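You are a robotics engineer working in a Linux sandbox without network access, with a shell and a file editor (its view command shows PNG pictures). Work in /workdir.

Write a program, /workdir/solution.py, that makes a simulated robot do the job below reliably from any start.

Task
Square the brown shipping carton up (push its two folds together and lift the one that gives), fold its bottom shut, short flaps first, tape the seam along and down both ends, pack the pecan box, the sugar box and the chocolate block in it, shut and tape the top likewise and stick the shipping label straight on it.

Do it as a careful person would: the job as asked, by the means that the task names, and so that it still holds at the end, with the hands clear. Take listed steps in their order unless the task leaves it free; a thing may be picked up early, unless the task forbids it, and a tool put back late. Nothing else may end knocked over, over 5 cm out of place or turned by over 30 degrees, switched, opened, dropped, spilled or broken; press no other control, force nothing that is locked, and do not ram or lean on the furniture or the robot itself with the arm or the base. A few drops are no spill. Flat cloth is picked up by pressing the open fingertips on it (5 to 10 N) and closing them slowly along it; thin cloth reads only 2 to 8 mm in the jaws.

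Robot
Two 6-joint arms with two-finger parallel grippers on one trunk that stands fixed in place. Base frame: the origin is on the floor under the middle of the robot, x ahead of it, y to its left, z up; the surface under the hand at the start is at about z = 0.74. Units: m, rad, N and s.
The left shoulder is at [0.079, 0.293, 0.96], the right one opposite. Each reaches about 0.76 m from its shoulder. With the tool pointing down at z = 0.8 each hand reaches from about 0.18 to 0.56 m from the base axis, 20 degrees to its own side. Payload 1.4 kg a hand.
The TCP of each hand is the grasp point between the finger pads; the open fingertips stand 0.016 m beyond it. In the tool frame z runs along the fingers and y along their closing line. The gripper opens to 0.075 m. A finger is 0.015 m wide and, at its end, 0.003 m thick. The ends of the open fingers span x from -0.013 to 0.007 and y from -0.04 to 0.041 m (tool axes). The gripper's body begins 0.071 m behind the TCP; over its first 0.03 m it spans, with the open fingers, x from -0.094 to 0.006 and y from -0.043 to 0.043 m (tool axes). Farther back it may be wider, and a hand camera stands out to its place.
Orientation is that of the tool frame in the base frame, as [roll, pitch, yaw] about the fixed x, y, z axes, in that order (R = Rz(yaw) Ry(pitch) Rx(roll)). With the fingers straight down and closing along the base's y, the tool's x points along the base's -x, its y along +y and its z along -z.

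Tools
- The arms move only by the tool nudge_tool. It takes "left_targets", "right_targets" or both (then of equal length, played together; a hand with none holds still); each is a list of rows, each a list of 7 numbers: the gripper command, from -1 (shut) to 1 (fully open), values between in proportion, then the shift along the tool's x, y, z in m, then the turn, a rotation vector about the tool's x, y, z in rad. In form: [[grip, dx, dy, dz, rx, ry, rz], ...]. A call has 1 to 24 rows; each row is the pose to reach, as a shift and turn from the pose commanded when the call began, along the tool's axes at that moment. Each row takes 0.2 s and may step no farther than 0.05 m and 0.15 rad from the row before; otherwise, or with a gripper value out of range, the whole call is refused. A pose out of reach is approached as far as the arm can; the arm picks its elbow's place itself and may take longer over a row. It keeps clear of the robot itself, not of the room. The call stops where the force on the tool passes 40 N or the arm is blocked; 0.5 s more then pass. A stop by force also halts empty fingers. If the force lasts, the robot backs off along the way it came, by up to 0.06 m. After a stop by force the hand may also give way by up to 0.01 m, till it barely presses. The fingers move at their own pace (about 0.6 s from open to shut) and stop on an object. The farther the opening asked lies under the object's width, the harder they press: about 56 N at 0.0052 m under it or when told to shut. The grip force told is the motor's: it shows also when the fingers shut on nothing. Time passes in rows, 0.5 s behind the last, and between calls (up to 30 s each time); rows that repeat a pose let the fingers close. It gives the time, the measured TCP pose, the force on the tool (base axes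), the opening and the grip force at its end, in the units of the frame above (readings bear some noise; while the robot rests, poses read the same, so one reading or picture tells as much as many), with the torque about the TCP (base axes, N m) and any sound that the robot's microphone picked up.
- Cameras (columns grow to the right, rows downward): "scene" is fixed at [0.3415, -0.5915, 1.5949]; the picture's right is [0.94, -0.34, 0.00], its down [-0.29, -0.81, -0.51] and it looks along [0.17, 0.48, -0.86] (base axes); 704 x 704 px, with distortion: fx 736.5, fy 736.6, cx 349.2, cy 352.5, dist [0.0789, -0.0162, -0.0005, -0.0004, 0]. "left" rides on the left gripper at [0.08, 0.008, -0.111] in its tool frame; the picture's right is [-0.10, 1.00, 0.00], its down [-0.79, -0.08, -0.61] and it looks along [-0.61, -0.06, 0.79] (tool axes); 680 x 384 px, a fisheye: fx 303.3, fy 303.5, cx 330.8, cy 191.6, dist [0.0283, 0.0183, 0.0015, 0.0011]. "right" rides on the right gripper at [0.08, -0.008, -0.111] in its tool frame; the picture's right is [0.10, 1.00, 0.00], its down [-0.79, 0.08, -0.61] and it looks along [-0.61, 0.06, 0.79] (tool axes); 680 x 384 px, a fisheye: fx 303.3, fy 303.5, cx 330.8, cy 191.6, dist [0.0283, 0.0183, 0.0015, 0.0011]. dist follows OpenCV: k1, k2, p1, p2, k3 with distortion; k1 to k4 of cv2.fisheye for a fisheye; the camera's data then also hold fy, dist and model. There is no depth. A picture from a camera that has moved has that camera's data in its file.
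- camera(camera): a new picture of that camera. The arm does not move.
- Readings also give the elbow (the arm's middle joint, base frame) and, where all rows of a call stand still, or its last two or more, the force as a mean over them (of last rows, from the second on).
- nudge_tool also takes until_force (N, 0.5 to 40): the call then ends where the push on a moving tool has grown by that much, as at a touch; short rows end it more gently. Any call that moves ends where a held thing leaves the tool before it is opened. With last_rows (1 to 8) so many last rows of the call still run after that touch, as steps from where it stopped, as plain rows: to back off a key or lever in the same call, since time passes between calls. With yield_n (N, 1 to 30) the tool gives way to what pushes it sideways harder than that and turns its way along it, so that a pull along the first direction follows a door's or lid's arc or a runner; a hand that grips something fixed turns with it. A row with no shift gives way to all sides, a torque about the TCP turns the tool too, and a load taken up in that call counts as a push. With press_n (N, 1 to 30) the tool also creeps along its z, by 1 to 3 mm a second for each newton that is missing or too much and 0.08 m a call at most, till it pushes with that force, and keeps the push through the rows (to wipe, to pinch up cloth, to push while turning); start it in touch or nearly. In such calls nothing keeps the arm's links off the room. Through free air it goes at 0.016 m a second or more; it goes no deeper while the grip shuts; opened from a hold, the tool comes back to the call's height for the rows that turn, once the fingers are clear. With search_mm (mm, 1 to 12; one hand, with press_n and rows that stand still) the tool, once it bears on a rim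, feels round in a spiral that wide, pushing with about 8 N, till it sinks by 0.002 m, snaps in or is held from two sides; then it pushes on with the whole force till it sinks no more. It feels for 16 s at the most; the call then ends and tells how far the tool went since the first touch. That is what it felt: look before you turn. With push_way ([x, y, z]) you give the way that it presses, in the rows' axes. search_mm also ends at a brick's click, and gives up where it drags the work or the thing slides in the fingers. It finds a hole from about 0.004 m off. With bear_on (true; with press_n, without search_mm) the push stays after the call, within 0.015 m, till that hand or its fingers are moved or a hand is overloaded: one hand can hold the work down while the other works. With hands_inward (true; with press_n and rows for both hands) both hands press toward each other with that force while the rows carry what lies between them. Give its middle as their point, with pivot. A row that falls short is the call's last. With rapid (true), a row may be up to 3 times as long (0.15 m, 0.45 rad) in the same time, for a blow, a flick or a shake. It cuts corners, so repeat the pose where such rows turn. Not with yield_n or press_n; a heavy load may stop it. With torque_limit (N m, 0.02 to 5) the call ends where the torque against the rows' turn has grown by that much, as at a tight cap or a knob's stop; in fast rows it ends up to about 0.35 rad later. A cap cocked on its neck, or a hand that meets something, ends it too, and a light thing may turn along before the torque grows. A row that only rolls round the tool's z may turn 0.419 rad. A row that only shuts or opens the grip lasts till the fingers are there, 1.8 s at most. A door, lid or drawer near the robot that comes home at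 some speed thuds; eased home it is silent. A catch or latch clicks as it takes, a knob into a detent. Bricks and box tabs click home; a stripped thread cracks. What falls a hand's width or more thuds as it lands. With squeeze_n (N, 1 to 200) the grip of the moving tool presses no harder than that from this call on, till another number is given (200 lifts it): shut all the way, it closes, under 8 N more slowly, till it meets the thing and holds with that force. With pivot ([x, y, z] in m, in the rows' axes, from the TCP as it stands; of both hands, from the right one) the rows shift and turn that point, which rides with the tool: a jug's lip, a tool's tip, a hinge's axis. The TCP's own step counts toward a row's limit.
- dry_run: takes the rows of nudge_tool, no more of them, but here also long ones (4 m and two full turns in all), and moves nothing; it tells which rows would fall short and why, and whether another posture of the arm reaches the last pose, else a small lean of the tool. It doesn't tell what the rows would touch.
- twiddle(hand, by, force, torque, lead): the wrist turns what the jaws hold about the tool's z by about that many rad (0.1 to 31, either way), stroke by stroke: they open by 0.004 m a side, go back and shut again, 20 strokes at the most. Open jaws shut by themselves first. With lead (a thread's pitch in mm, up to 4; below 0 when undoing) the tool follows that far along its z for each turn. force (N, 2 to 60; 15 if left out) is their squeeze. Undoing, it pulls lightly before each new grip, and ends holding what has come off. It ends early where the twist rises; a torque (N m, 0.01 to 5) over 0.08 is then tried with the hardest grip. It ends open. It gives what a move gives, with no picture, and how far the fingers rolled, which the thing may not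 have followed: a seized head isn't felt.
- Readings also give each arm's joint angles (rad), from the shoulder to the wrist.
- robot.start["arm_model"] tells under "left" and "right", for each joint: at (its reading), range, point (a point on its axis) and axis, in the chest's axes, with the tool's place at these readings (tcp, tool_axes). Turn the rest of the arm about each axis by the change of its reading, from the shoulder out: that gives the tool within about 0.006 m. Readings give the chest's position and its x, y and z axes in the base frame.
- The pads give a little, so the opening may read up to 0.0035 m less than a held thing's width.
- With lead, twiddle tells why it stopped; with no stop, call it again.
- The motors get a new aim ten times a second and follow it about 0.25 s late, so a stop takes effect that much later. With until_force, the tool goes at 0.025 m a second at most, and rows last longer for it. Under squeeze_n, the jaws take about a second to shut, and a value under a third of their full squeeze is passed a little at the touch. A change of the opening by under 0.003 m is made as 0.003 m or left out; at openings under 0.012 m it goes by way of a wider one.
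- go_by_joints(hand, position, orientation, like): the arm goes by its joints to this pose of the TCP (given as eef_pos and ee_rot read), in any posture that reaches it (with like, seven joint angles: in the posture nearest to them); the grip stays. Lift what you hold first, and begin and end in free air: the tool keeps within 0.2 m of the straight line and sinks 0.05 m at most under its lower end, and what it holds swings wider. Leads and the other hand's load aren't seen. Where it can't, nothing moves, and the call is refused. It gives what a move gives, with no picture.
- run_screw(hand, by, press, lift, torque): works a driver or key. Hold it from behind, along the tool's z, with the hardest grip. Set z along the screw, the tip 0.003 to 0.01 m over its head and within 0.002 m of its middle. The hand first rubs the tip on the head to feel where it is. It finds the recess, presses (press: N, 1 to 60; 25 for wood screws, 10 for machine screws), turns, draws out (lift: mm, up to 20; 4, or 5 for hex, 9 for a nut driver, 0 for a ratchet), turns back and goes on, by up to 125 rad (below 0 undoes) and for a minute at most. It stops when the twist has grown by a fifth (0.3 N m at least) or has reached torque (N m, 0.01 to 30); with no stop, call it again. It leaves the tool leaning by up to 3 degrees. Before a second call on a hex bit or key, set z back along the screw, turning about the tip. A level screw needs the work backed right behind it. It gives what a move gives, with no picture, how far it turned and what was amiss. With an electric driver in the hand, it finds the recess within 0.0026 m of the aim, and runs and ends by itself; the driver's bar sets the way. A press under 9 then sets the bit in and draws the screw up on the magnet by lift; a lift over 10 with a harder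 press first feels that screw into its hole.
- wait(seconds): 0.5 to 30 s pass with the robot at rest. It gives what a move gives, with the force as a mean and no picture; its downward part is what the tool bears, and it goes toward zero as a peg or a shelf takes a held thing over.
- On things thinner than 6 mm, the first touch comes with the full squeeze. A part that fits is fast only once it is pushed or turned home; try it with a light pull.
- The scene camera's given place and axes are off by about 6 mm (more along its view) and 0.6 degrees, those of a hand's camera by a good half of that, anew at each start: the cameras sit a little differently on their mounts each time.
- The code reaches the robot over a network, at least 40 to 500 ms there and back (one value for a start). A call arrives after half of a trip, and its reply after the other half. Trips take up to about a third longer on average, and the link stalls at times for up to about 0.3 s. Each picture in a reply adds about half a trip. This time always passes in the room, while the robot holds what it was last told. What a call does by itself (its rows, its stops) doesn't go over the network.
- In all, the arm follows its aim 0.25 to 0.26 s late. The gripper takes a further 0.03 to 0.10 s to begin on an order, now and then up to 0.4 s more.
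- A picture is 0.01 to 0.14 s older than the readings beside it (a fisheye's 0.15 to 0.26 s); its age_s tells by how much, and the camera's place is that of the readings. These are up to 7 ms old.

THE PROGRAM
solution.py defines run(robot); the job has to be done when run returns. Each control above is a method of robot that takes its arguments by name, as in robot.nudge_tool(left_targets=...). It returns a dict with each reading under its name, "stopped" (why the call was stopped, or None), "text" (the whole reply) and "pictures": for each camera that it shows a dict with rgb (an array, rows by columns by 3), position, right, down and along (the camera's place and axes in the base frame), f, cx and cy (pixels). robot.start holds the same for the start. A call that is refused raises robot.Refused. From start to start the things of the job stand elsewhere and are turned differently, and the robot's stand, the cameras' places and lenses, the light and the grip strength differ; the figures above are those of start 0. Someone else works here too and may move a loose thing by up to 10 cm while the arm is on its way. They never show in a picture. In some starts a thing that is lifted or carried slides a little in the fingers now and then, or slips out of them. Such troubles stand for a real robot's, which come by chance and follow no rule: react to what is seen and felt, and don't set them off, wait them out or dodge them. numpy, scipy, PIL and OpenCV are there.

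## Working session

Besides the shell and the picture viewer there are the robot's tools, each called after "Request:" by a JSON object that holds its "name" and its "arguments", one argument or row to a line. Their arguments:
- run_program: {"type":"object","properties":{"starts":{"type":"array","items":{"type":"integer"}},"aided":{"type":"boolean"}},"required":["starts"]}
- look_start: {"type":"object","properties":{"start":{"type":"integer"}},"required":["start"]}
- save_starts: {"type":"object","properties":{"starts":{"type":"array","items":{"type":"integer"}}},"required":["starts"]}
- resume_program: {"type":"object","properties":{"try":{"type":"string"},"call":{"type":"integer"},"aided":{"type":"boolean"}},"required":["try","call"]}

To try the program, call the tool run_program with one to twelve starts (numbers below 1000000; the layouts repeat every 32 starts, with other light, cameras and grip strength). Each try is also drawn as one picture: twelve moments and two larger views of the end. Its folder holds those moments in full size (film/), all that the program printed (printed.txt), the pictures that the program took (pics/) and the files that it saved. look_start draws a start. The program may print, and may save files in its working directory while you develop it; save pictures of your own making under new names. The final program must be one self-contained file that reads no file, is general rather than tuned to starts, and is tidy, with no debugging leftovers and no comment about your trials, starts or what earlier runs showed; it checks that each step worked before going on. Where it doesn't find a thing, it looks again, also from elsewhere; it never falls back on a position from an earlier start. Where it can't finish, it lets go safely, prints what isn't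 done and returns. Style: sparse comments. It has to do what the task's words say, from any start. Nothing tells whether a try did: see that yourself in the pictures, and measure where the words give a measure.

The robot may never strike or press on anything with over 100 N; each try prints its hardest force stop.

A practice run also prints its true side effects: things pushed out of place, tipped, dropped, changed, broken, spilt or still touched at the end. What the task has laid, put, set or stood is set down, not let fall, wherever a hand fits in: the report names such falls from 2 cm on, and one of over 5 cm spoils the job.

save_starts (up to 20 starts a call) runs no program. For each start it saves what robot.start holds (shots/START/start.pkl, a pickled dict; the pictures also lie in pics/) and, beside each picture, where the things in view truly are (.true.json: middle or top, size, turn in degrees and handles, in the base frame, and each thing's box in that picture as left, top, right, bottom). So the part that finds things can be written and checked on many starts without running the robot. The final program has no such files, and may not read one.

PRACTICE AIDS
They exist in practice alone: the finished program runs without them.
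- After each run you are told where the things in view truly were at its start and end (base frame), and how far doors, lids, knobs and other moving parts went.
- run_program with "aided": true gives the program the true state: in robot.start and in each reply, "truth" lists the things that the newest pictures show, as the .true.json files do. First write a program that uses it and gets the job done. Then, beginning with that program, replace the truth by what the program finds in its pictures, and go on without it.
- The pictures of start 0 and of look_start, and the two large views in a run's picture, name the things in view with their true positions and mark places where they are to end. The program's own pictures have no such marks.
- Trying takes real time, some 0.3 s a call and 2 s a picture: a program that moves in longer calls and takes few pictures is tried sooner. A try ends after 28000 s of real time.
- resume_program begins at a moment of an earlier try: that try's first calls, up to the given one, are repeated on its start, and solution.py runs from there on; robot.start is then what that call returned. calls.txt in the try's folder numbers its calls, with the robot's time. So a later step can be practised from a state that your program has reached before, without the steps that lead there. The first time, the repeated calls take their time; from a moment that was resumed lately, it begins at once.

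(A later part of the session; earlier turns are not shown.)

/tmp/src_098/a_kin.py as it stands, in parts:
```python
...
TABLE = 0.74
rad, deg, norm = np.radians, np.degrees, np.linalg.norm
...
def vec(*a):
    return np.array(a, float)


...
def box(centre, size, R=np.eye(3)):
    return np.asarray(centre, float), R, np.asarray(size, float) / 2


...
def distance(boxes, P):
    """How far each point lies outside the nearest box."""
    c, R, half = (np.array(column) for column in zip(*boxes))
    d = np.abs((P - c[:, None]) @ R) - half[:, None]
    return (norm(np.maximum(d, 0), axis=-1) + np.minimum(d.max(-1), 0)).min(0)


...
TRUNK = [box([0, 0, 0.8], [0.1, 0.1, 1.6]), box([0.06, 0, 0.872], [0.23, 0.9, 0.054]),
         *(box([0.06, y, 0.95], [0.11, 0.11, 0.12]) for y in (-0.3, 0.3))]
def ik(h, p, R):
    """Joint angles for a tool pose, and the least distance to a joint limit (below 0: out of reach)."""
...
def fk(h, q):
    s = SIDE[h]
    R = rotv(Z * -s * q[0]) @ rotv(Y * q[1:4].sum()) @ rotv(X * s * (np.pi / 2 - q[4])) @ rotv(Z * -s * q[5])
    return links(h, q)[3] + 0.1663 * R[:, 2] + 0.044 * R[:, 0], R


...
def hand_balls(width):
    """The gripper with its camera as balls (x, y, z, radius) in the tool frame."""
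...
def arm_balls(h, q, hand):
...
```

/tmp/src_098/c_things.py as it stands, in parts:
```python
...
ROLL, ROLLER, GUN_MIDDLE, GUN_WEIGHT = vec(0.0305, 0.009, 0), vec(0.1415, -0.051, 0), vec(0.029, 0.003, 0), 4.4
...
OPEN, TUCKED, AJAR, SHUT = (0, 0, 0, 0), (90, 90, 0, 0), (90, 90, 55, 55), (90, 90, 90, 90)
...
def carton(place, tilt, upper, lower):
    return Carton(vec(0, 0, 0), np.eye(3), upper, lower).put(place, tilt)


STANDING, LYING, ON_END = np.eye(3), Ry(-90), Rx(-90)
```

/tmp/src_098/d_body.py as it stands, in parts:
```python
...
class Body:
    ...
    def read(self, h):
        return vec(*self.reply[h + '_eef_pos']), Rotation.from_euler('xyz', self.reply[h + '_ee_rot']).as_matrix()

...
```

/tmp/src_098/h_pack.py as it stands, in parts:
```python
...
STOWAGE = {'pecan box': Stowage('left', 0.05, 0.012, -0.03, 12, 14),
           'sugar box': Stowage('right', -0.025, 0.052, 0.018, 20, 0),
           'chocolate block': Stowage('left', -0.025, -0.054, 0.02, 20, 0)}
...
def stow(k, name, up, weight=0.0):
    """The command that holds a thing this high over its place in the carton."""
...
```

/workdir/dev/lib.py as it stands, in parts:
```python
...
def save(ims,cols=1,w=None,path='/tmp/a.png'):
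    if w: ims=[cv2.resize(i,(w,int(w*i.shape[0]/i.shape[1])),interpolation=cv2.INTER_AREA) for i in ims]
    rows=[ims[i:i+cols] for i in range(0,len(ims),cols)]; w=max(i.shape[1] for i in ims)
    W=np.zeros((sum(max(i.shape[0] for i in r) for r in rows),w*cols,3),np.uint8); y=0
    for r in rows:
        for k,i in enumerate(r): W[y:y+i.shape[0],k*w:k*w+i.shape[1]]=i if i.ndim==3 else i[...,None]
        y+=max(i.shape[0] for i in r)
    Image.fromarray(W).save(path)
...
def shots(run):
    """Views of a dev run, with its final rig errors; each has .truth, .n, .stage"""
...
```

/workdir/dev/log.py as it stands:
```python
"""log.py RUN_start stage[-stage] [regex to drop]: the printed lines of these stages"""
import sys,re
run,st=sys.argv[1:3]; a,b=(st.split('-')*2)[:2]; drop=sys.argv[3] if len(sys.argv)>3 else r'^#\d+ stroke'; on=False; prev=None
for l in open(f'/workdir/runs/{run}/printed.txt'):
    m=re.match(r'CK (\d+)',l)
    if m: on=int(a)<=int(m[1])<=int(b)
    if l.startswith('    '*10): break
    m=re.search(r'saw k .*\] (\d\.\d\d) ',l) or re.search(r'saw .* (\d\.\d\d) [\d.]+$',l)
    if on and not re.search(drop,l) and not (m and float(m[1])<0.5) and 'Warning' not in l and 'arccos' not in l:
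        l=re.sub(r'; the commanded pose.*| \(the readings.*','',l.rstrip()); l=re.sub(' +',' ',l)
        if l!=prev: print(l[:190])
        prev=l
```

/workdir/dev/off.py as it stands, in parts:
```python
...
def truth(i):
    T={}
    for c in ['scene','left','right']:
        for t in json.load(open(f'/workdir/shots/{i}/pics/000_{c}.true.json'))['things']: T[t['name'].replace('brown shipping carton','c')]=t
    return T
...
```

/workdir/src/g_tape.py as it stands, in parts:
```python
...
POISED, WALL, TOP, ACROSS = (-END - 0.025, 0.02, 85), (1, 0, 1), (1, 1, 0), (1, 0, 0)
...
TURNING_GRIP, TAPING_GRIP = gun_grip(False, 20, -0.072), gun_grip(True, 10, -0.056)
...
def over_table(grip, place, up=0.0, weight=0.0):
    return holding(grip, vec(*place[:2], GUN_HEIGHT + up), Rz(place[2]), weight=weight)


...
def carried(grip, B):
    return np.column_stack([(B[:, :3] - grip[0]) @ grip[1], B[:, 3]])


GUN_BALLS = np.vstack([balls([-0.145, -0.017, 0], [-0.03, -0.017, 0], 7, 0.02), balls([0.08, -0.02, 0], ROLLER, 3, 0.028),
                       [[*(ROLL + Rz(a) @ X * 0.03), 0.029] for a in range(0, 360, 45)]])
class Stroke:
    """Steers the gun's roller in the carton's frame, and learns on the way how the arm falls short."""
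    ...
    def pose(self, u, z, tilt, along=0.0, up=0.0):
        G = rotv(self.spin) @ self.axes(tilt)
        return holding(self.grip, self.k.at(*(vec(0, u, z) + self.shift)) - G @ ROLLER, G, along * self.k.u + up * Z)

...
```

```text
truly, parts that move: brown shipping carton back bottom flap turns from 90 (shut) to 0 (open) degrees: 0 at the start, -18.8 to 90.3 on the way, 90 at the end; brown shipping carton right bottom flap turns from 90 (shut) to 0 (open) degrees: -0 at the start, -0 to 144.9 on the way, 89.7 at the end; brown shipping carton front bottom flap turns from 90 (shut) to 0 (open) degrees: 0 at the start, -0.8 to 90.4 on the way, 90 at the end; brown shipping carton left bottom flap turns from 90 (shut) to 0 (open) degrees: 0 at the start, 0 to 148.4 on the way, 89.7 at the end; brown shipping carton back wall turns from 90 (shut) to 0 (open) degrees: 178 at the start, 45 to 178 on the way, 89.5 at the end; brown shipping carton right wall turns from 90 (shut) to 0 (open) degrees: 2 at the start, 2 to 135 on the way, 90.5 at the end; brown shipping carton left wall turns from 90 (shut) to 0 (open) degrees: 2 at the start, 2 to 135 on the way, 90.5 at the end; brown shipping carton back top flap turns from 90 (shut) to 0 (open) degrees: 0 at the start, -0.3 to 90.3 on the way, 90 at the end
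 f[ 3 -2  1]
#636 saw tape gu (520 -409 43) e(-4 -4 0) 0.88 1.3
#638 saw tape gu (521 -406 44) e(-3 -1 1) 0.81 0.9
#643 gripped tape gun 0.0217 l(332 210 984) F[0 0 0] f[ 0  0 -1] r(486 -464 753) F[ 0  0 -1] f[0 0 1]
#651 saw tape gu (537 -414 10) e(-1 -5 0) 0.85 1.7
                                                                                                                                                                                                                                                                                                                                                                                                                                                                                                                                                                                                                                                                                                                                                                                                                                                                                                                                                                                                                                                                                                                                                                                                                                                                                                                                                                                                                                                                                                                                                                                                                                                                                                                                                                                                                                                                                                                                                                                                                                                                                                                                                                                                                    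              
[0]
[1]
[2]
[3]
[4]
[5]
[6]
[7]
[8]
[9]
[10]
[11]
[12]
calls 651 time 1037 real 2170

start 30: the program ran to its end; ended at 1076 s after 634 calls; force stops 0; side effects: none; picture: runs/099_start30/film.png
truly, at the start (base frame, m): pecan box middle [0.411, 0.317, 0.762], turned -56.0 degrees; brown shipping carton inside top [0.392, 0.056, 0.823], turned -110.0 degrees; sugar box middle [0.309, -0.275, 0.762], turned -53.0 degrees; chocolate block middle [0.288, 0.29, 0.753], turned -78.0 degrees; shipping label middle [0.563, 0.306, 0.815], turned -59.0 degrees; brown shipping carton back bottom flap middle [0.293, -0.078, 0.751], turned to 0.0 degrees (shut 90.0, open 0.0); brown shipping carton right bottom flap middle [0.286, -0.107, 0.745], turned to -0.0 degrees (shut 90.0, open 0.0); brown shipping carton back wall middle [0.383, -0.111, 0.751], turned to 178.0 degrees (shut 90.0, open 0.0); brown shipping carton front bottom flap middle [0.348, 0.072, 0.742], turned to 0.0 degrees (shut 90.0, open 0.0); brown shipping carton right wall middle [0.373, -0.139, 0.745], turned to 2.0 degrees (shut 90.0, open 0.0); brown shipping carton left bottom flap middle [0.362, 0.099, 0.748], turned to 0.0 degrees (shut 90.0, open 0.0); brown shipping carton left wall middle [0.449, 0.067, 0.748], turned to 2.0 degrees (shut 90.0, open 0.0); brown shipping carton back top flap middle [0.474, -0.144, 0.751], turned to 0.0 degrees (shut 90.0, open 0.0); brown shipping carton right top flap middle [0.459, -0.171, 0.745], turned to -0.0 degrees (shut 90.0, open 0.0); brown shipping carton front top flap middle [0.529, 0.006, 0.742], turned to 0.0 degrees (shut 90.0, open 0.0); label feeder middle [0.586, 0.319, 0.777], turned -59.0 degrees
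truly, at the end (base frame, m): brown shipping carton middle [0.392, -0.064, 0.797], turned 150.0 degrees; sugar box middle [0.373, 0.016, 0.769], turned 150.0 degrees; shipping label middle [0.415, -0.028, 0.855], turned -120.0 degrees; brown shipping carton right top flap middle [0.369, 0.045, 0.849], turned to 89.8 degrees (shut 90.0, open 0.0); red tape gun middle [0.547, -0.342, 0.769], turned 13.0 degrees; brown shipping carton right wall middle [0.333, 0.064, 0.797], turned to 87.6 degrees (shut 90.0, open 0.0); brown shipping carton back top flap middle [0.448, 0.045, 0.853], turned to 90.0 degrees (shut 90.0, open 0.0); brown shipping carton back wall middle [0.468, 0.08, 0.797], turned to 92.4 degrees (shut 90.0, open 0.0); brown shipping carton front top flap middle [0.412, -0.029, 0.853], turned to 90.1 degrees (shut 90.0, open 0.0); brown shipping carton right bottom flap middle [0.369, 0.045, 0.745], turned to 89.7 degrees (shut 90.0, open 0.0); brown shipping carton left top flap middle [0.491, -0.029, 0.849], turned to 89.8 degrees (shut 90.0, open 0.0); label feeder middle [0.586, 0.319, 0.777], turned -59.0 degrees; brown shipping carton left wall middle [0.527, -0.048, 0.797], turned to 87.6 degrees (shut 90.0, open 0.0)
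truly, parts that move: brown shipping carton back bottom flap turns from 90 (shut) to 0 (open) degrees: 0 at the start, -19.8 to 90.3 on the way, 90 at the end; brown shipping carton right bottom flap turns from 90 (shut) to 0 (open) degrees: -0 at the start, -0 to 146.4 on the way, 89.7 at the end; brown shipping carton back wall turns from 90 (shut) to 0 (open) degrees: 178 at the start, 45 to 178 on the way, 92.4 at the end; brown shipping carton front bottom flap turns from 90 (shut) to 0 (open) degrees: 0 at the start, -1.5 to 90.3 on the way, 90 at the end; brown shipping carton right wall turns from 90 (shut) to 0 (open) degrees: 2 at the start, 2 to 135 on the way, 87.6 at the end; brown shipping carton left bottom flap turns from 90 (shut) to 0 (open) degrees: 0 at the start, 0 to 152 on the way, 89.7 at the end; brown shipping carton left wall turns from 90 (shut) to 0 (open) degrees: 2 at the start, 2 to 135 on the way, 87.6 at the end; brown shipping carton back top flap turns from 90 (shut) to 0 (open) degrees: 0 at the start, 0 to 90.3 on the way, 90 at the end
ime 1051 real 2140
#620 saw tape gu (558 -352 60) e(-2 4 1) 0.91 1.5
#623 saw tape gu (559 -352 61) e(-1 4 2) 0.82 0.9
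#626 gripped tape gun 0.0218 l(319 210 983) F[0 0 1] f[0 0 0] r(543 -419 756) F[ 0  0 -1] f[2 1 2]
#634 saw tape gu (548 -344 13) e(1 -2 0) 0.84 1.4
                                                                                                                                                                                                                                                                                                                                                                                                                                                                                                                                                                                                                                                                                                                                                                                                                                                                                                                                                                                                                                                                                                                                                                                                                                                                                                                                                                                                                                                                                                                                                                                                                                                                                                                                                                                                                                                                                                                                                                                                                                                                                                                                                                                                                                  
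[0]
[1]
[2]
[3]
[4]
[5]
[6]
[7]
[8]
[9]
[10]
[11]
[12]
calls 634 time 1075 real 2181
```

```bash
cd /workdir; python3 - <<'E'
exec(open('/workdir/dev/lib.py').read())
for r,n0 in (('099_start6',490),('099_start22',205)):
    S,T=shots(r); last=None
    for s in S:
        t=s.truth.get('red tape gun')
        if t and s.n>n0 and str(t)!=last: print(r,s.n,s.name,t); last=str(t)
E
grep -h SLIP runs/*/printed.txt | sort -u | head -40; sed -n 496,506p runs/099_start6/calls.txt;  sed -n 212,222p runs/099_start22/calls.txt; python3 - <<'E'
exec(open('/workdir/dev/lib.py').read())
ims=[]
for r,ns in (('099_start6',(510,525)),('099_start22',(226,240))):
    S,T=shots(r)
    for c in 'sr':
        s=min((s for s in S if s.name[0]==c),key=lambda s:abs(s.n-ns[c=='r'])); im=np.array(Image.open(s.f).convert('RGB'))
        ims.append(im[320:704,24:704].copy() if c=='s' else im)
save(ims,2)
E
```

```text
099_start6 493 right {'name': 'red tape gun', 'centre': [0.561, -0.274, 0.769], 'size': [0.307, 0.125, 0.058], 'yaw': 75.0, 'tilt': 0, 'foot_top_z': [0.74, 0.798], 'handles': [[0.554, -0.369, 0.769]]}
099_start6 499 right {'name': 'red tape gun', 'centre': [0.561, -0.274, 0.769], 'size': [0.307, 0.125, 0.058], 'yaw': 75.0, 'tilt': 0, 'foot_top_z': [0.74, 0.798], 'handles': [[0.553, -0.369, 0.769]]}
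099_start6 507 scene {'name': 'red tape gun', 'centre': [0.826, -0.275, 0.769], 'size': [0.307, 0.125, 0.058], 'yaw': 129.0, 'tilt': 0, 'foot_top_z': [0.74, 0.798], 'handles': [[0.898, -0.337, 0.769]]}
099_start22 207 scene {'name': 'red tape gun', 'centre': [0.504, -0.425, 0.769], 'size': [0.307, 0.125, 0.058], 'yaw': 75.0, 'tilt': 0, 'foot_top_z': [0.74, 0.798], 'handles': [[0.496, -0.52, 0.769]]}
099_start22 229 scene {'name': 'red tape gun', 'centre': [0.734, -0.314, 0.789], 'size': [0.307, 0.125, 0.058], 'yaw': 119.0, 'tilt': 115, 'foot_top_z': [0.704, 0.873], 'handles': [[0.772, -0.397, 0.763]]}
SLIP #168 3.9s l(397 262 977) time: 285.9
SLIP #218 2.5s r(599 -425 961)
SLIP #218 2.5s r(599 -425 961) time: 377.5
SLIP #230 1.7s r(495 -476 835)
SLIP #230 1.7s r(495 -476 835) time: 408.0
SLIP #401 1.6s l(437 395 898) time: 690.9
SLIP #457 3.0s l(407 224 921)
SLIP #457 3.0s l(407 224 921) time: 757.5
SLIP #502 6.5s r(653 -270 1161)
SLIP #502 6.5s r(653 -270 1161) time: 781.7
496 770.6 s nudge_tool
497 772.0 s nudge_tool
498 773.2 s nudge_tool
499 773.3 s camera
500 775.2 s nudge_tool
501 779.3 s nudge_tool
502 781.7 s nudge_tool
503 782.5 s nudge_tool
504 783.7 s nudge_tool
505 784.7 s nudge_tool
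506 787.4 s nudge_tool
212 369.1 s nudge_tool
213 370.0 s nudge_tool
214 371.5 s nudge_tool
215 373.1 s nudge_tool
216 373.3 s camera
217 375.0 s nudge_tool
218 377.5 s nudge_tool
219 378.4 s nudge_tool
220 379.6 s nudge_tool
221 380.7 s nudge_tool
222 384.2 s nudge_tool
```

View /tmp/a.png

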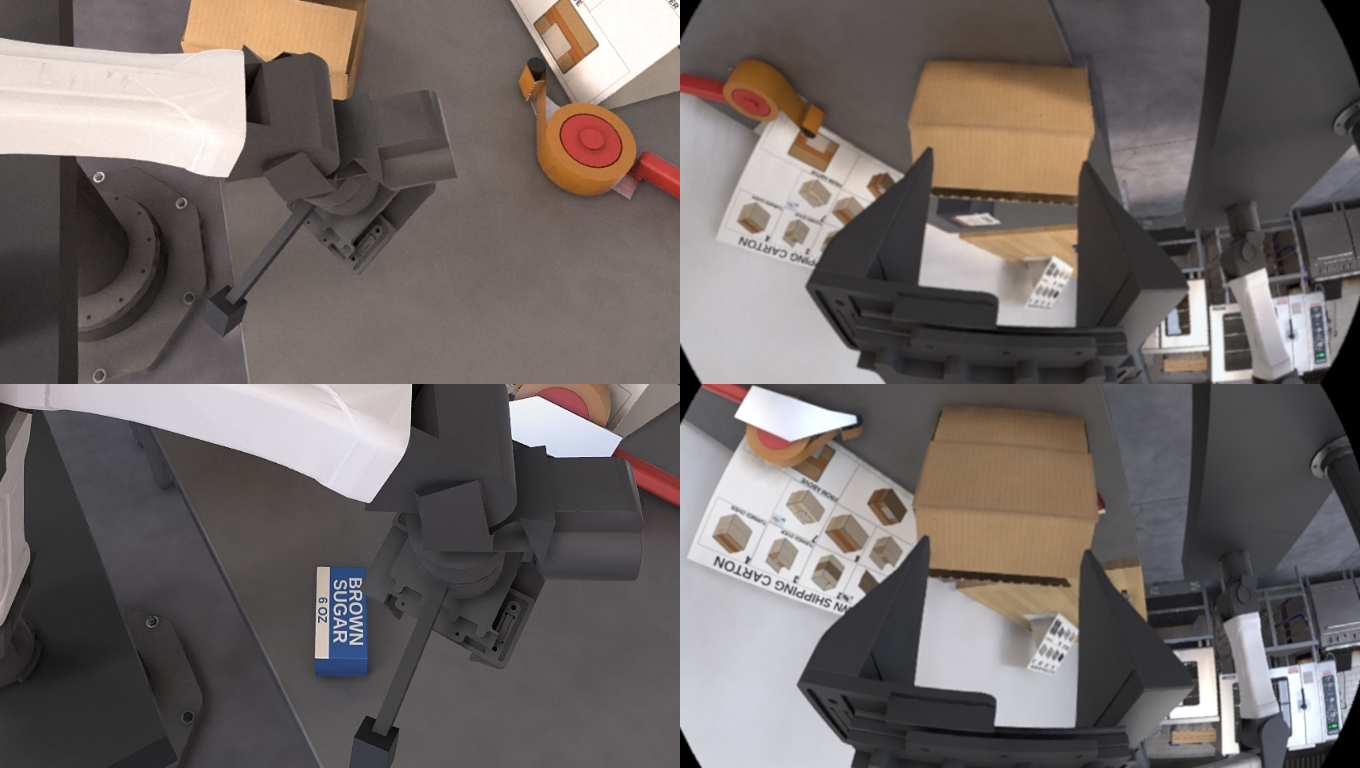

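```bash
cd /workdir; python3 dev/log.py 099_start3 5-6 | cut -c1-170 | head -24; cat > /tmp/t.py <<'E'
exec(open('/workdir/dev/lib.py').read())
for y in (-0.1,-0.08,-0.06,-0.04,-0.02,0.02):
  row=[]
  for x in (0.37,0.39,0.41,0.43,0.45,0.47):
    k=carton(vec(x,y,10),STANDING,OPEN,SHUT)
    row.append('/'.join('%3d'%(100*min(ik(s.hand,*stow(k,n,up,2))[1] for up in (0.21,0.19,0.15,0.1,0.05,0))) for n,s in STOWAGE.items()))
  print(y,' | '.join(row))
k=carton(vec(0.45,0,65),STANDING,SHUT,SHUT)
for k in (k,carton(vec(0.45,0,65),STANDING,SHUT,OPEN)):
  a=over_table(TAPING_GRIP,vec(0.52,-0.38,75),0.06,GUN_WEIGHT); b=Stroke(None,k,TAPING_GRIP).pose(*POISED)
  qa,qb=ik('right',*a)[0],ik('right',*b)[0]; print(deg(qa).round(),deg(qb).round())
  for t in np.linspace(0,1,7):
    p,R=fk('right',qa+(qb-qa)*t); G=R@TAPING_GRIP[1].T; g=p-G@TAPING_GRIP[0]
    print('%.2f'%t,p.round(2),(g+G@GUN_MIDDLE).round(2),'x',G[:,0].round(2),'y',G[:,1].round(2),'z',G[:,2].round(2))
E
python3 /tmp/t.py; cat dev/hooks.py | sed -n 1,140p | cut -c1-220
```

```text
CK 5 call 277 time 491 real 977
#283 saw k (450 16 67) sk-1 [90 90 90 90] 0.77 2.2 | c(448 12 876) y67 th87 bb90 fb90 lb92 rb90
#285 rolled l(496 78 900) F[-2 -6 0] f[ 1 6 -1] r(457 -82 902) F[2 5 0] f[-3 -6 1]
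#291 saw k (458 3 78) sk1 [0 0 3 1] 0.80 2.3 | c(457 -1 854) y77 th87 tilt2 bb90 fb90 lb90
#297 saw k (457 4 78) sk2 [0 0 5 2] 0.74 3.2 | c(457 -1 854) y77 th87 tilt2 bb90 fb90 lb90 rb90
#301 lugged l(333 205 1039) F[0 0 1] f[ 0 -1 0] r(433 -146 896) F[ 1 0 -1] f[1 0 3]
#309 saw k (403 -37 9) sk2 [1 1 3 0] 0.86 2.7 | c(401 -38 797) y8 th87 bb90 fb90 lb90 rb90
CK 6 call 309 time 554 real 1094
#312 saw pecan b (470 267 -88) e(-1 6 0) 0.97 0.6
#312 fetch pecan box 0.021 [ 0.47 0.267 92.045]
#315 saw pecan b (473 263 92) e(2 2 0) 1.00 0.3
#319 gripped pecan box 0.0000 l(483 230 771) F[ 0 0 -3] f[0 0 1] r(294 -244 985) F[0 0 0] f[0 0 0]
#325 saw pecan b (547 203 88) e(0 5 0) 0.98 0.5
#325 fetch pecan box -0.008 [ 0.547 0.203 88.352]
#325 drag pecan box [-0.029 -0.096 0. ] 0.001 0.003
#328 saw pecan b (547 202 88) e(0 4 0) 0.97 0.3
#334 saw k (405 -35 9) sk2 [1 0 3 0] 0.87 2.2 | c(401 -38 797) y8 th87 bb90 fb90 lb90 rb90
#337 lugged l(313 -92 898) F[ 0 0 -1] f[-2 3 0] r(294 -245 985) F[0 0 0] f[0 0 0]
#345 saw k (391 -70 10) sk2 [1 1 3 1] 0.84 2.6 | c(388 -71 797) y9 th87 bb90 fb90 lb90 rb90
#348 saw pecan b (517 109 88) e(1 5 0) 0.98 0.5
#348 fetch pecan box 0.008 [ 0.517 0.109 268.436]
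#351 saw pecan b (519 103 268) e(3 -1 0) 0.94 0.2
#354 gripped pecan box 0.0535 l(520 134 766) F[0 0 0] f[0 0 0] r(273 -274 983) F[-1 0 1] f[1 1 0]
the left hand has no free way to [ 0.42 -0.09 1.02]
-0.1  -1/ 44/ -1 |  -1/ 41/ -1 |  -1/ 38/ -1 |  -1/ 35/ -1 |  -1/ 30/ -1 |  -1/ 25/ -1
-0.08   0/ 44/  6 |  -1/ 42/ -1 |  -1/ 38/ -1 |  -1/ 34/ -1 |  -1/ 30/ -1 |  -1/ 24/ -1
-0.06  13/ 44/ 20 |   3/ 41/ 10 |  -1/ 38/  0 |  -1/ 33/ -1 |  -1/ 28/ -1 |  -1/ 21/ -1
-0.04  26/ 44/ 33 |  15/ 40/ 23 |   4/ 36/ 12 |  -1/ 32/  0 |  -1/ 26/ -1 |  -1/ 14/ -1
-0.02  38/ 42/ 46 |  27/ 39/ 35 |  16/ 34/ 24 |   4/ 29/ 12 |  -1/ 18/  0 |  -1/  5/ -1
0.02  51/ 38/ 54 |  48/ 33/ 51 |  37/ 22/ 47 |  25/ 10/ 35 |  12/ -1/ 22 |   0/ -1/  9
[-25.  56.  55.  70.  76.  80.] [ 11.  29.  76.  -7.  37. -19.]
0.00 [ 0.53 -0.43  0.85] [ 0.53 -0.34  0.85] x [0.26 0.96 0.06] y [-0.96  0.26 -0.02] z [-0.04 -0.05  1.  ]
0.17 [ 0.57 -0.38  0.88] [ 0.54 -0.3   0.87] x [-0.15  0.99  0.04] y [-0.93 -0.12 -0.35] z [-0.34 -0.09  0.94]
0.33 [ 0.6  -0.32  0.92] [ 0.55 -0.26  0.89] x [-0.5   0.86 -0.15] y [-0.64 -0.48 -0.6 ] z [-0.59 -0.2   0.79]
0.50 [ 0.62 -0.26  0.96] [ 0.56 -0.22  0.9 ] x [-0.66  0.6  -0.45] y [-0.17 -0.71 -0.69] z [-0.73 -0.38  0.57]
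0.67 [ 0.63 -0.2   1.  ] [ 0.59 -0.19  0.93] x [-0.57  0.31 -0.76] y [ 0.35 -0.75 -0.56] z [-0.75 -0.58  0.32]
0.83 [ 0.63 -0.13  1.06] [ 0.62 -0.14  0.97] x [-0.24  0.08 -0.97] y [ 0.74 -0.63 -0.23] z [-0.63 -0.77  0.09]
1.00 [ 0.6  -0.07  1.12] [ 0.64 -0.08  1.04] x [ 0.23 -0.01 -0.97] y [ 0.89 -0.41  0.21] z [-0.4  -0.91 -0.08]
[-25.  56.  55.  70.  76.  80.] [ 11.  31.  56.  12.  37. -19.]
0.00 [ 0.53 -0.43  0.85] [ 0.53 -0.34  0.85] x [0.26 0.96 0.06] y [-0.96  0.26 -0.02] z [-0.04 -0.05  1.  ]
0.17 [ 0.57 -0.38  0.89] [ 0.54 -0.3   0.89] x [-0.15  0.99  0.04] y [-0.93 -0.12 -0.35] z [-0.34 -0.09  0.94]
0.33 [ 0.6  -0.32  0.94] [ 0.55 -0.26  0.92] x [-0.5   0.86 -0.15] y [-0.64 -0.48 -0.6 ] z [-0.59 -0.2   0.79]
0.50 [ 0.62 -0.26  1.  ] [ 0.56 -0.22  0.94] x [-0.66  0.6  -0.45] y [-0.17 -0.71 -0.69] z [-0.73 -0.38  0.57]
0.67 [ 0.63 -0.2   1.05] [ 0.59 -0.19  0.98] x [-0.57  0.31 -0.76] y [ 0.35 -0.75 -0.56] z [-0.74 -0.58  0.32]
0.83 [ 0.62 -0.13  1.12] [ 0.62 -0.14  1.03] x [-0.24  0.08 -0.97] y [ 0.74 -0.63 -0.23] z [-0.63 -0.77  0.09]
1.00 [ 0.6  -0.07  1.19] [ 0.64 -0.08  1.11] x [ 0.23 -0.01 -0.97] y [ 0.89 -0.41  0.21] z [-0.4  -0.91 -0.08]


import base64, pickle, time, traceback
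np.set_printoptions(precision=3, suppress=True, linewidth=200)
OUT = []


class Done(Exception): pass


class Spy:
    def __init__(s, robot): s.robot, s.start, s.n, s.truth, s.Refused = robot, robot.start, 0, {}, robot.Refused
    def __getattr__(s, name):
        def call(**kw):
            r = getattr(s.robot, name)(**kw); s.n += 1
            if name == 'camera': s.truth = {t['name'].replace('brown shipping carton', 'c'): t for t in r.get('truth') or []}
            return r
        return call


def true_carton(T):
    walls = [n for n in T if n.endswith('wall')]
    if not walls: return None
    h = -unit(T[walls[0]]['axis']); a = None
    for n, t in T.items():
        if 'flap' not in n: continue
        s = n.split(); ax = np.array(t['axis']) * (1 if s[2] == 'top' else -1)
        if s[1] in ('front', 'back'): a = ax * (1 if s[1] == 'back' else -1); break
        a = np.cross(ax * (1 if s[1] == 'left' else -1), h) * -1
    if a is None: return None
    a = unit(a - h * (a @ h)); w = np.cross(h, a)
    th = T[walls[0]]['now'] if 'back' not in walls[0] else 180 - T[walls[0]]['now']
    off = {'left': 0.11175 * a, 'right': -0.11175 * a, 'back': 0.08175 * (-cos(th) * a + sin(th) * w)}
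    c = np.mean([np.array(T[n]['centre']) - off[n.split()[1]] for n in walls], 0)
    return c, np.column_stack([a, w, h]), th, {''.join(x[0] for x in n.split()[1:3]): round(t['now']) for n, t in sorted(T.items()) if 'flap' in n}


def mm(v): return '(' + ' '.join('%d' % round(x * 1e3) for x in v) + ')'
def xyy(p): return '(%d %d %d)' % (round(p[0] * 1e3), round(p[1] * 1e3), round(p[2]))


class Dev(Job):
    pending = None
    def say(s, *a, quiet=False):
        line = ' '.join(str(np.round(x, 3)) if isinstance(x, (np.ndarray, float)) else str(x) for x in a)
        print('#%d' % s.robot.n, line)
        if not quiet and LOUD(s.stage): OUT.append(line)
    def shoot(s, name):
        v = super().shoot(name); s.seen.update(s.robot.truth)
        s.shots.append(dict(n=s.robot.n, name=name, read=v.read, hands=v.hands, told=v.told, f=v.f, c=v.c, k=v.k, fisheye=v.fisheye, grey=v.grey, truth=s.robot.truth, stage=s.stage))
        return v
    def move(s, *a, **kw):
        s.seen = {}; t = s.reply['time']
        try: return super().move(*a, **kw)
        except Trouble as e:
            if not isinstance(e, Slipped):
                print('STOP', ' '.join('%s%s f%s' % (h[0], mm(s.tip(h)), np.round(s.reply[h + '_contact_force']).astype(int)) for h in SIDE), s.reply['text'].split('stops so far')[-1][:400].replace('\n', ' ')); raise
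            OUT.append('SLIP #%d %.1fs %s' % (s.robot.n, s.reply['time'] - t, ' '.join(h[0] + mm(s.pose(h)[0]) for h in a[0]))); print(OUT[-1], s.reply['text'][:300]); raise
    def truth_line(s):
        k = true_carton(s.seen)
        if k is None: return 'unseen'
        c, K, th, fl = k
        tilt = deg(np.arccos(np.abs(K[2]).max()))
        return 'c%s y%d th%d%s %s' % (mm(c), wrap(heading(K[:, 0]) - 90 if abs(K[2, 0]) < 0.7 else heading(K[:, 1]), 180), th, ' tilt%d' % tilt if tilt > 2 else '', ' '.join('%s%d' % x for x in fl.items() if abs(x[1]) > 
    def peek(s, tag, cam=None):
        hands = ' '.join('%s%s F%s f%s' % (h[0], mm(s.tip(h)), s.push(h, s.tip(h)).round().astype(int), np.round(s.reply[h + '_contact_force']).astype(int)) for h in SIDE)
        if not PEEK(s.stage): return s.say(tag, hands, quiet=True)
        for c in [cam] if cam else ('scene', 'left', 'right'):
            if cam or true_carton(s.seen) is None: s.shoot(c)
        things = ' '.join('%s%s y%d t%d' % (n[:3], mm(t['centre']), t['yaw'], t['tilt']) for n, t in s.seen.items() if n in GOODS and cam)
        s.say(tag, s.truth_line(), things); s.say('   ', hands, quiet=True)
    def peek_gun(s, k, cam=None):
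        if not PEEK(s.stage): return
        if cam: s.shoot(cam)
        for c in ('scene', 'left', 'right'):
            s.shoot(c); t = s.seen.get('red tape gun'); K = true_carton(s.seen)
            if t and K: break
        else: return
        u = K[1][:, 0] * np.sign(K[1][:, 0] @ k.u); k = k._replace(c=K[0], R=frame(Z, cross(u, Z)))
        g = vec(*t['centre']); d = vec(*t['handles'][0]) - g
        beta = deg(np.arctan2(d[2], d @ k.u) + np.arctan2(0.017, 0.0935)); side = deg(np.arcsin(d @ k.v / 0.095))
        r = g + gun_axes(k, beta) @ ROLLER - k.at(0, 0, 0) - k.v * sin(side) * 0.14
        s.say('roller true', mm(k.R.T @ r), 'b%d s%d' % (beta, side), 'est', mm(s.last_at), s.truth_line())
    def log_off(s, h, off, loud=False):
        print('#%d off %s %d%s' % (s.robot.n, h, off * 1e3, ' !' * loud))
        if loud: OUT.append('OFF %s %d' % (h[0], off * 1e3))
    def log_stroke(s, st, want, at, g, G):
        s.last_at = at
        s.say('stroke', np.array(want), 'e', mm(at - vec(0, *want[:2])), 'F', (st.k.R.T @ s.push('right', g + G @ ROLLER, (g + G @ GUN_MIDDLE, GUN_WEIGHT * Z))).round(1), s.reply.get('heard') or '', quiet=True)
    def log_match(s, name, guess, place, share, length):
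        T, e = {**s.first, **s.seen}, ''
        t = T.get({'tape gun': 'red tape gun', 'label': 'shipping label', 'flat carton': 'c back wall'}.get(name, name))
        if t:
            p = vec(*t['centre'][:2], t.get('yaw', 0) + 90 * (name == 'label'))
            if name == 'flat carton': yaw = heading(-vec(*t['axis'])); p = vec(*(vec(*t['centre']) + Rz(yaw) @ Y * 0.08)[:2], yaw)
            e = xyy(vec(*(place - p)[:2], wrap(place[2] - p[2], 180)))
        s.say('saw', name[:7], xyy(place), 'e' + e, '%.2f %.1f' % (share, length), quiet=share > 0.7 and name != 'flat carton')
    def log_carton(s, guess, k, share, length):
        s.say('saw k', xyy(k.place), 'sk%d' % k.skew, np.round(k.upper).astype(int), '%.2f %.1f' % (share, length), '|', s.truth_line())
    def log_label(s, off, share, length, values):
        t, K, k, T = s.seen.get('shipping label'), true_carton(s.seen), s.carton, ''
        if t and K:
            u = K[1][:, 0] * np.sign(K[1][:, 0] @ k.u); kt = k._replace(c=K[0], R=frame(Z, cross(u, Z)))
            T = 'true %s y%.1f t%d %s' % (mm(kt.R.T @ (vec(*t['centre']) - kt.at(LABEL_V, 0, 0))), wrap(t['yaw'] - heading(kt.v), 180), t['tilt'], t['foot_top_z'])
        s.say('label', mm(off[:2]), '%.1f %.2f %.1f' % (off[2], share, length), T)
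    def checkpoint(s, tag):
        d = {k: v for k, v in s.__dict__.items() if k not in ('robot', 'reply', 'shots', 'seen', 'rig', 'carton', 'views', 'look_again')}
        d.update(error=s.rig.error, grey=s.rig.greys, k=s.carton and tuple(s.carton), calls=s.robot.n)
        pickle.dump(d, open('ck_%s%s.pkl' % (s.stage, tag), 'wb'))
        print('CK %s%s call %d time %.0f real %.0f' % (s.stage, tag, s.robot.n, s.reply['time'], time.time() - s.t0))
    def skip(s, i):
        if i < s.stage: return True
        s.stage = i; s.checkpoint(''); OUT.append('[%d]' % i)
        if i > LAST: raise Done
    def failed(s, name, trouble):
        OUT.append('FAIL %s: %s' % (name, str(trouble)[:150])); print('#%d' % s.robot.n, ' '.join('%s:%d' % (f.name, f.lineno) for f in traceback.extract_tb(trouble.__traceback__)))
        if STRICT and s.stage > 1 and sum(l.startswith('FAIL') and 'carton up' not in l for l in OUT[OUT.index('[2]') if '[2]' in OUT else 0:]) >= STRICT: s.shoot('scene'); raise Done


def develop(robot):
    job = Dev(Spy(robot)); job.shots, job.seen, job.stage = [], {}, 0
    job.first = {t['name'].replace('brown shipping carton', 'c'): t for t in robot.start.get('truth') or []}
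    if STATE:
        d = pickle.loads(base64.b64decode(STATE)); job.rig.error, grey, k = d.pop('error'), d.pop('grey'), d.pop('k'); job.rig.greys = {n: g if isinstance(g, list) else [g] for n, g in grey.items()}
        job.carton, job.robot.n = k and Carton(*k), d.pop('calls'); job.__dict__.update(d)
        for h in SIDE:
            if norm(job.sent[h][0] - job.read(h)[0]) > 0.012 and not len(job.load[h]):
                OUT.append('RESYNC ' + h); job.reply = job.robot.go_by_joints(hand=h, position=list(job.reply[h + '_eef_pos']), orientation=list(job.reply[h + '_ee_rot']))
                job.sent[h], job.opening[h] = job.read(h), job.width(h)
    job.t0 = time.time()
    try:
        BODY(job) if BODY else job.work()
    except Done: pass
    except Exception: OUT.append(traceback.format_exc()[-600:])
    pickle.dump((job.shots, job.rig.error), open('shots.pkl', 'wb'))
    print("\t" * 0 + " " * (2200 - min(TAIL, len('\n'.join(OUT)))) + '\n' + '\n'.join(OUT)[-TAIL:] + '\ncalls %d time %.0f real %.0f' % (job.robot.n, job.reply['time'], time.time() - job.t0))
```

```bash
cd /workdir; cat > /tmp/t.py <<'E'
exec(open('/workdir/dev/lib.py').read())
grip=TAPING_GRIP; hand=np.vstack([hand_balls(0.022),carried(grip,GUN_BALLS)])
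k=carton(vec(0.45,0,65),STANDING,SHUT,SHUT)
b=Stroke(None,k,TAPING_GRIP).pose(*POISED)
world=[box([0.77, 0, TABLE - 0.05], [1.2, 2, 0.1])]+TRUNK
for rest in ((0.52,-0.38,75),):
 for spot in ((0.45,-0.32),(0.4,-0.3),(0.5,-0.28)):
  a=over_table(TAPING_GRIP,vec(*rest),0.04,GUN_WEIGHT)
  qa,qb=ik('right',*a)[0],ik('right',*b)[0]; print(spot)
  for t in np.linspace(0,1,9):
    p,R=fk('right',qa+(qb-qa)*t); G=R@TAPING_GRIP[1].T
    for z in np.arange(0.79,1.1,0.01):
        p=vec(*spot,z)-G@(GUN_MIDDLE-grip[0]); q,m=ik('right',p,R); B=arm_balls('right',q,hand)[:len(hand)]
        gap=(distance(world,B[:,:3])-B[:,3]).min()
        if gap>0.03 and m>0.1: break
    print('  %.2f'%t,'z %.2f'%z,p.round(2),deg(q).round(),'m %.2f gap %.3f'%(m,gap),'hub',G[2,2].round(2))
E
python3 /tmp/t.py; sed -n '/^def search/,/^def /p;/^def fit/,/^def /p' src/b_see.py; cat dev/build.py; ls dev
```

```text
(0.45, -0.32)
  0.00 z 0.81 [ 0.45 -0.41  0.81] [-27.  41.  94.  47.  76.  78.] m 0.70 gap 0.039 hub 1.0
  0.12 z 0.81 [ 0.47 -0.4   0.81] [-27.  41.  94.  38.  71.  61.] m 0.87 gap 0.031 hub 0.96
  0.25 z 0.82 [ 0.49 -0.39  0.83] [-25.  39.  94.  32.  64.  45.] m 0.98 gap 0.033 hub 0.87
  0.38 z 0.83 [ 0.51 -0.38  0.86] [-24.  35.  96.  26.  56.  30.] m 0.94 gap 0.038 hub 0.74
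  0.50 z 0.83 [ 0.51 -0.36  0.88] [-23.  31. 101.  18.  48.  14.] m 0.80 gap 0.032 hub 0.57
  0.62 z 0.85 [ 0.5  -0.34  0.92] [-22.  23. 107.  13.  38.  -2.] m 0.63 gap 0.037 hub 0.38
  0.75 z 0.88 [ 0.47 -0.32  0.96] [-23.  14. 113.  13.  28. -20.] m 0.45 gap 0.035 hub 0.2
  0.88 z 0.91 [ 0.44 -0.31  1.  ] [-25.   8. 116.  21.  15. -46.] m 0.23 gap 0.037 hub 0.04
  1.00 z 1.10 [ 0.41 -0.31  1.18] [ -29.   22.   60.  131.    6. -135.] m -0.75 gap 0.211 hub -0.08
(0.4, -0.3)
  0.00 z 0.81 [ 0.4  -0.39  0.81] [-28.  31. 111.  40.  76.  77.] m 0.72 gap 0.039 hub 1.0
  0.12 z 0.81 [ 0.42 -0.38  0.81] [-27.  31. 110.  31.  70.  60.] m 0.99 gap 0.031 hub 0.96
  0.25 z 0.82 [ 0.44 -0.37  0.83] [-26.  29. 110.  25.  64.  45.] m 1.07 gap 0.033 hub 0.87
  0.38 z 0.83 [ 0.46 -0.36  0.86] [-24.  25. 112.  20.  56.  30.] m 0.94 gap 0.038 hub 0.74
  0.50 z 0.83 [ 0.46 -0.34  0.88] [-23.  21. 117.  12.  48.  14.] m 0.80 gap 0.032 hub 0.57
  0.62 z 0.85 [ 0.45 -0.32  0.92] [-22.  13. 121.  10.  38.  -2.] m 0.63 gap 0.037 hub 0.38
  0.75 z 0.88 [ 0.42 -0.3   0.96] [-23.   3. 126.  12.  27. -20.] m 0.44 gap 0.035 hub 0.2
  0.88 z 0.91 [ 0.39 -0.29  1.  ] [-26.  -4. 127.  23.  15. -48.] m 0.22 gap 0.037 hub 0.04
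  1.00 z 1.10 [ 0.36 -0.29  1.18] [ -31.   11.   77.  136.    7. -146.] m -0.84 gap 0.190 hub -0.08
(0.5, -0.28)
  0.00 z 0.81 [ 0.5  -0.37  0.81] [-19.  46.  84.  50.  76.  86.] m 0.56 gap 0.039 hub 1.0
  0.12 z 0.81 [ 0.52 -0.36  0.81] [-19.  46.  84.  40.  72.  69.] m 0.84 gap 0.031 hub 0.96
  0.25 z 0.82 [ 0.54 -0.35  0.83] [-18.  45.  84.  33.  66.  53.] m 0.92 gap 0.033 hub 0.87
  0.38 z 0.83 [ 0.56 -0.34  0.86] [-17.  41.  86.  25.  59.  38.] m 0.98 gap 0.038 hub 0.74
  0.50 z 0.83 [ 0.56 -0.32  0.88] [-15.  37.  92.  15.  52.  22.] m 0.87 gap 0.032 hub 0.57
  0.62 z 0.85 [ 0.55 -0.3   0.92] [-15.  29.  99.   8.  43.   7.] m 0.72 gap 0.037 hub 0.38
  0.75 z 0.88 [ 0.52 -0.28  0.96] [-15.  20. 107.   3.  33.  -9.] m 0.55 gap 0.035 hub 0.2
  0.88 z 0.91 [ 0.49 -0.27  1.  ] [-16.  12. 115.  -2.  22. -26.] m 0.34 gap 0.037 hub 0.04
  1.00 z 0.92 [ 0.46 -0.27  1.  ] [-19.   9. 123.  -5.   8. -49.] m 0.11 gap 0.031 hub -0.08
def fit(views, shape, guess, doubt, cover=(), reach=(14, 8, 4, 3), step=0.012, rig=None):
    """Moves shape(values), a dict of boxes by colour, onto its outline in the views; with rig, corrects that too.

    Returns the values, the share of the outline that was found where it should be, and the length looked at.
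    """
    n, values, slips = len(guess), np.array(guess, float), np.zeros((len(views), 6))
    marks = {colour: edge_marks(boxes, step) for colour, boxes in shape(values).items()}
    prior = 1 / np.r_[doubt, Rig.DOUBT if rig else [], np.tile(SHOT_DOUBT, len(views))] ** 2
    for far in reach:
        parts, rows, misses = shape(values), [], []
        tried = [shape(values + 1e-3 * d) for d in np.diag(doubt)]
        for colour, boxes in parts.items():
            P = marked(boxes, marks[colour])[0]
            dP = np.stack([(marked(t[colour], marks[colour])[0] - P) / (1e-3 * d) for t, d in zip(tried, doubt)], -1)
            for i, view in enumerate(views):
                keep, uv, normal = outline(view, boxes, marks[colour], cover)
                if not len(keep):
                    continue
                G = np.column_stack([((view.project(P[keep] + 1e-5 * e) - uv) * normal).sum(1) / 1e-5 for e in np.eye(3)])
                twist = -np.hstack([G, np.cross(P[keep] - view.p, G)])
                J = np.zeros((len(keep), len(prior)))
                J[:, :n] = np.einsum('ni,nij->nj', G, dP[keep])
                J[:, len(prior) - 6 * (len(views) - i):][:, :6] = twist
                if rig:
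                    J[:, n:][:, Rig.PART[view.name]] = twist @ view.chain
                rows.append(J)
                misses.append(find_edges(view, colour, uv, normal, far))
        if not rows:
            return values, 0.0, 0.0
        J, miss = np.vstack(rows), np.concatenate(misses)
        found = np.isfinite(miss)
        J, miss, move = J[found], miss[found], np.zeros(len(prior))
        now = np.r_[values - guess, rig.error if rig else [], slips.ravel()]
        for scale in np.geomspace(far, max(1, far / 5), 4):
            w = 1 / (4 + far) / (1 + ((miss - J @ move) / scale) ** 2) ** 2
            move = np.linalg.solve(J.T * w @ J + np.diag(prior), J.T * w @ miss - prior * now)
        values = values + move[:n]
        slips += move[-slips.size:].reshape(slips.shape)
        if rig:
            rig.error += move[n:-slips.size]
        for view, slip in zip(views, slips):
            view.place(slip)
    fit.slips = slips  # DEV
    for view in views:
        view.place()
    return values, (np.abs(miss - J @ move) < 2).sum() / len(found), step * len(found)


def search(views, parts, centre, spread, tries=1500):
def search(views, parts, centre, spread, tries=1500):
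    """The (x, y, yaw) about centre at which the parts, a dict of boxes by colour, best lie on their colours."""
    rng = np.random.default_rng(0)
    clouds = {}
    for colour, boxes in parts.items():
        P = lattice([(c, R, half * 0.92) for c, R, half in boxes], max(half.max() for _, _, half in boxes) / 5)
        clouds[colour] = P[rng.permutation(len(P))[:160]]
    clear = []
    for view in views:
        mask = np.ones(view.rgb.shape[:2], np.uint8)
        B = view.robot()
        B = B[(B[:, :3] - view.p) @ view.R[:, 2] > 0.02]
        for (u, v), r in zip(view.project(B[:, :3]), view.f[0] * (B[:, 3] + 0.004) / norm(B[:, :3] - view.p, axis=1)):
            cv2.circle(mask, (int(u), int(v)), int(r), 0, -1)
        clear.append(mask)

    def score(poses):
        c, s, total = cos(poses[:, 2:]), sin(poses[:, 2:]), 0
        for colour, P in clouds.items():
            W = np.stack([poses[:, :1] + c * P[:, 0] - s * P[:, 1], poses[:, 1:2] + s * P[:, 0] + c * P[:, 1], 0 * c + P[:, 2]], -1)
            for view, mask in zip(views, clear):
                uv = view.project(W)
                u, v = np.moveaxis(np.clip(uv, 0, view.size - 1).astype(int), -1, 0)
                total = total + (view.inside(uv) * mask[v, u] * (view.map(colour)[v, u] - 0.35)).mean(1)
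        return total / len(clouds)

    poses = vec(*centre) + rng.uniform(-1, 1, (tries, 3)) * spread
    shake = np.minimum(spread, vec(0.02, 0.02, 25))
    for _ in range(7):
        scores = score(poses)
        best = poses[np.argsort(-scores)[:20]]
        poses = np.vstack([best, np.repeat(best, 12, 0) + rng.normal(size=(240, 3)) * shake])
        poses, shake = np.clip(poses, np.subtract(centre, spread), np.add(centre, spread)), shake * 0.65
    return best[0]


"""build.py final | [last=N] [peek=1,2] [loud=1,2] [strict=0] [from=RUN:ck] [body=file] [tail=N]"""
import sys,glob,base64
src=''.join(open(f).read() for f in sorted(glob.glob('/workdir/src/[a-x]_*.py')))
if sys.argv[1:]==['final']:
    src=''.join(l for l in src.splitlines(True) if not l.rstrip().endswith('# DEV'))
else:
    o=dict(a.split('=') for a in sys.argv[1:]); st=''
    if 'from' in o:
        run,ck=o['from'].split(':'); st=base64.b64encode(open(sorted(glob.glob(f'/workdir/runs/{run}*'))[0]+f'/ck_{ck}.pkl','rb').read()).decode()
        import pickle; print('resume',sorted(glob.glob(f'/workdir/runs/{run}*'))[0],'call',pickle.loads(base64.b64decode(st))['calls'])
    src+=open('/workdir/dev/hooks.py').read()
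    src+=f"\nSTATE={st!r}\nLAST={o.get('last',99)}\nSTRICT={o.get('strict',1)}\nTAIL={o.get('tail',1500)}\nPEEK=lambda i:i in [{o.get('peek','')}]\nLOUD=lambda i:i in [{o.get('loud',o.get('peek',''))}]\nBODY=None\n"
    if 'body' in o: src+=open(f"/workdir/dev/{o['body']}.py").read()
compile(src,'s','exec'); open('/workdir/solution.py','w').write(src)
aid.py
all.sh
b1.py
b2.py
b3.py
b4.py
b5.py
b6.py
box.py
build.py
cam.py
e1.py
e10.py
e11.py
e12.py
e13.py
e14.py
e15.py
e16.py
e17.py
e18.py
e19.py
e2.py
e20.py
e21.py
e22.py
e23.py
e24.py
e25.py
e26.py
e27.py
e28.py
e3.py
e4.py
e5.py
e6.py
e7.py
e8.py
e9.py
ed.py
fake.py
gz.py
hooks.py
jumps.py
kin.py
layouts.pkl
lib.py
lib0.py
log.py
mk.py
mont.py
mot.py
off.py
pic.py
pk.py
plan.py
sim.py
tp.py
v1.py
v2.py
v3.py
```

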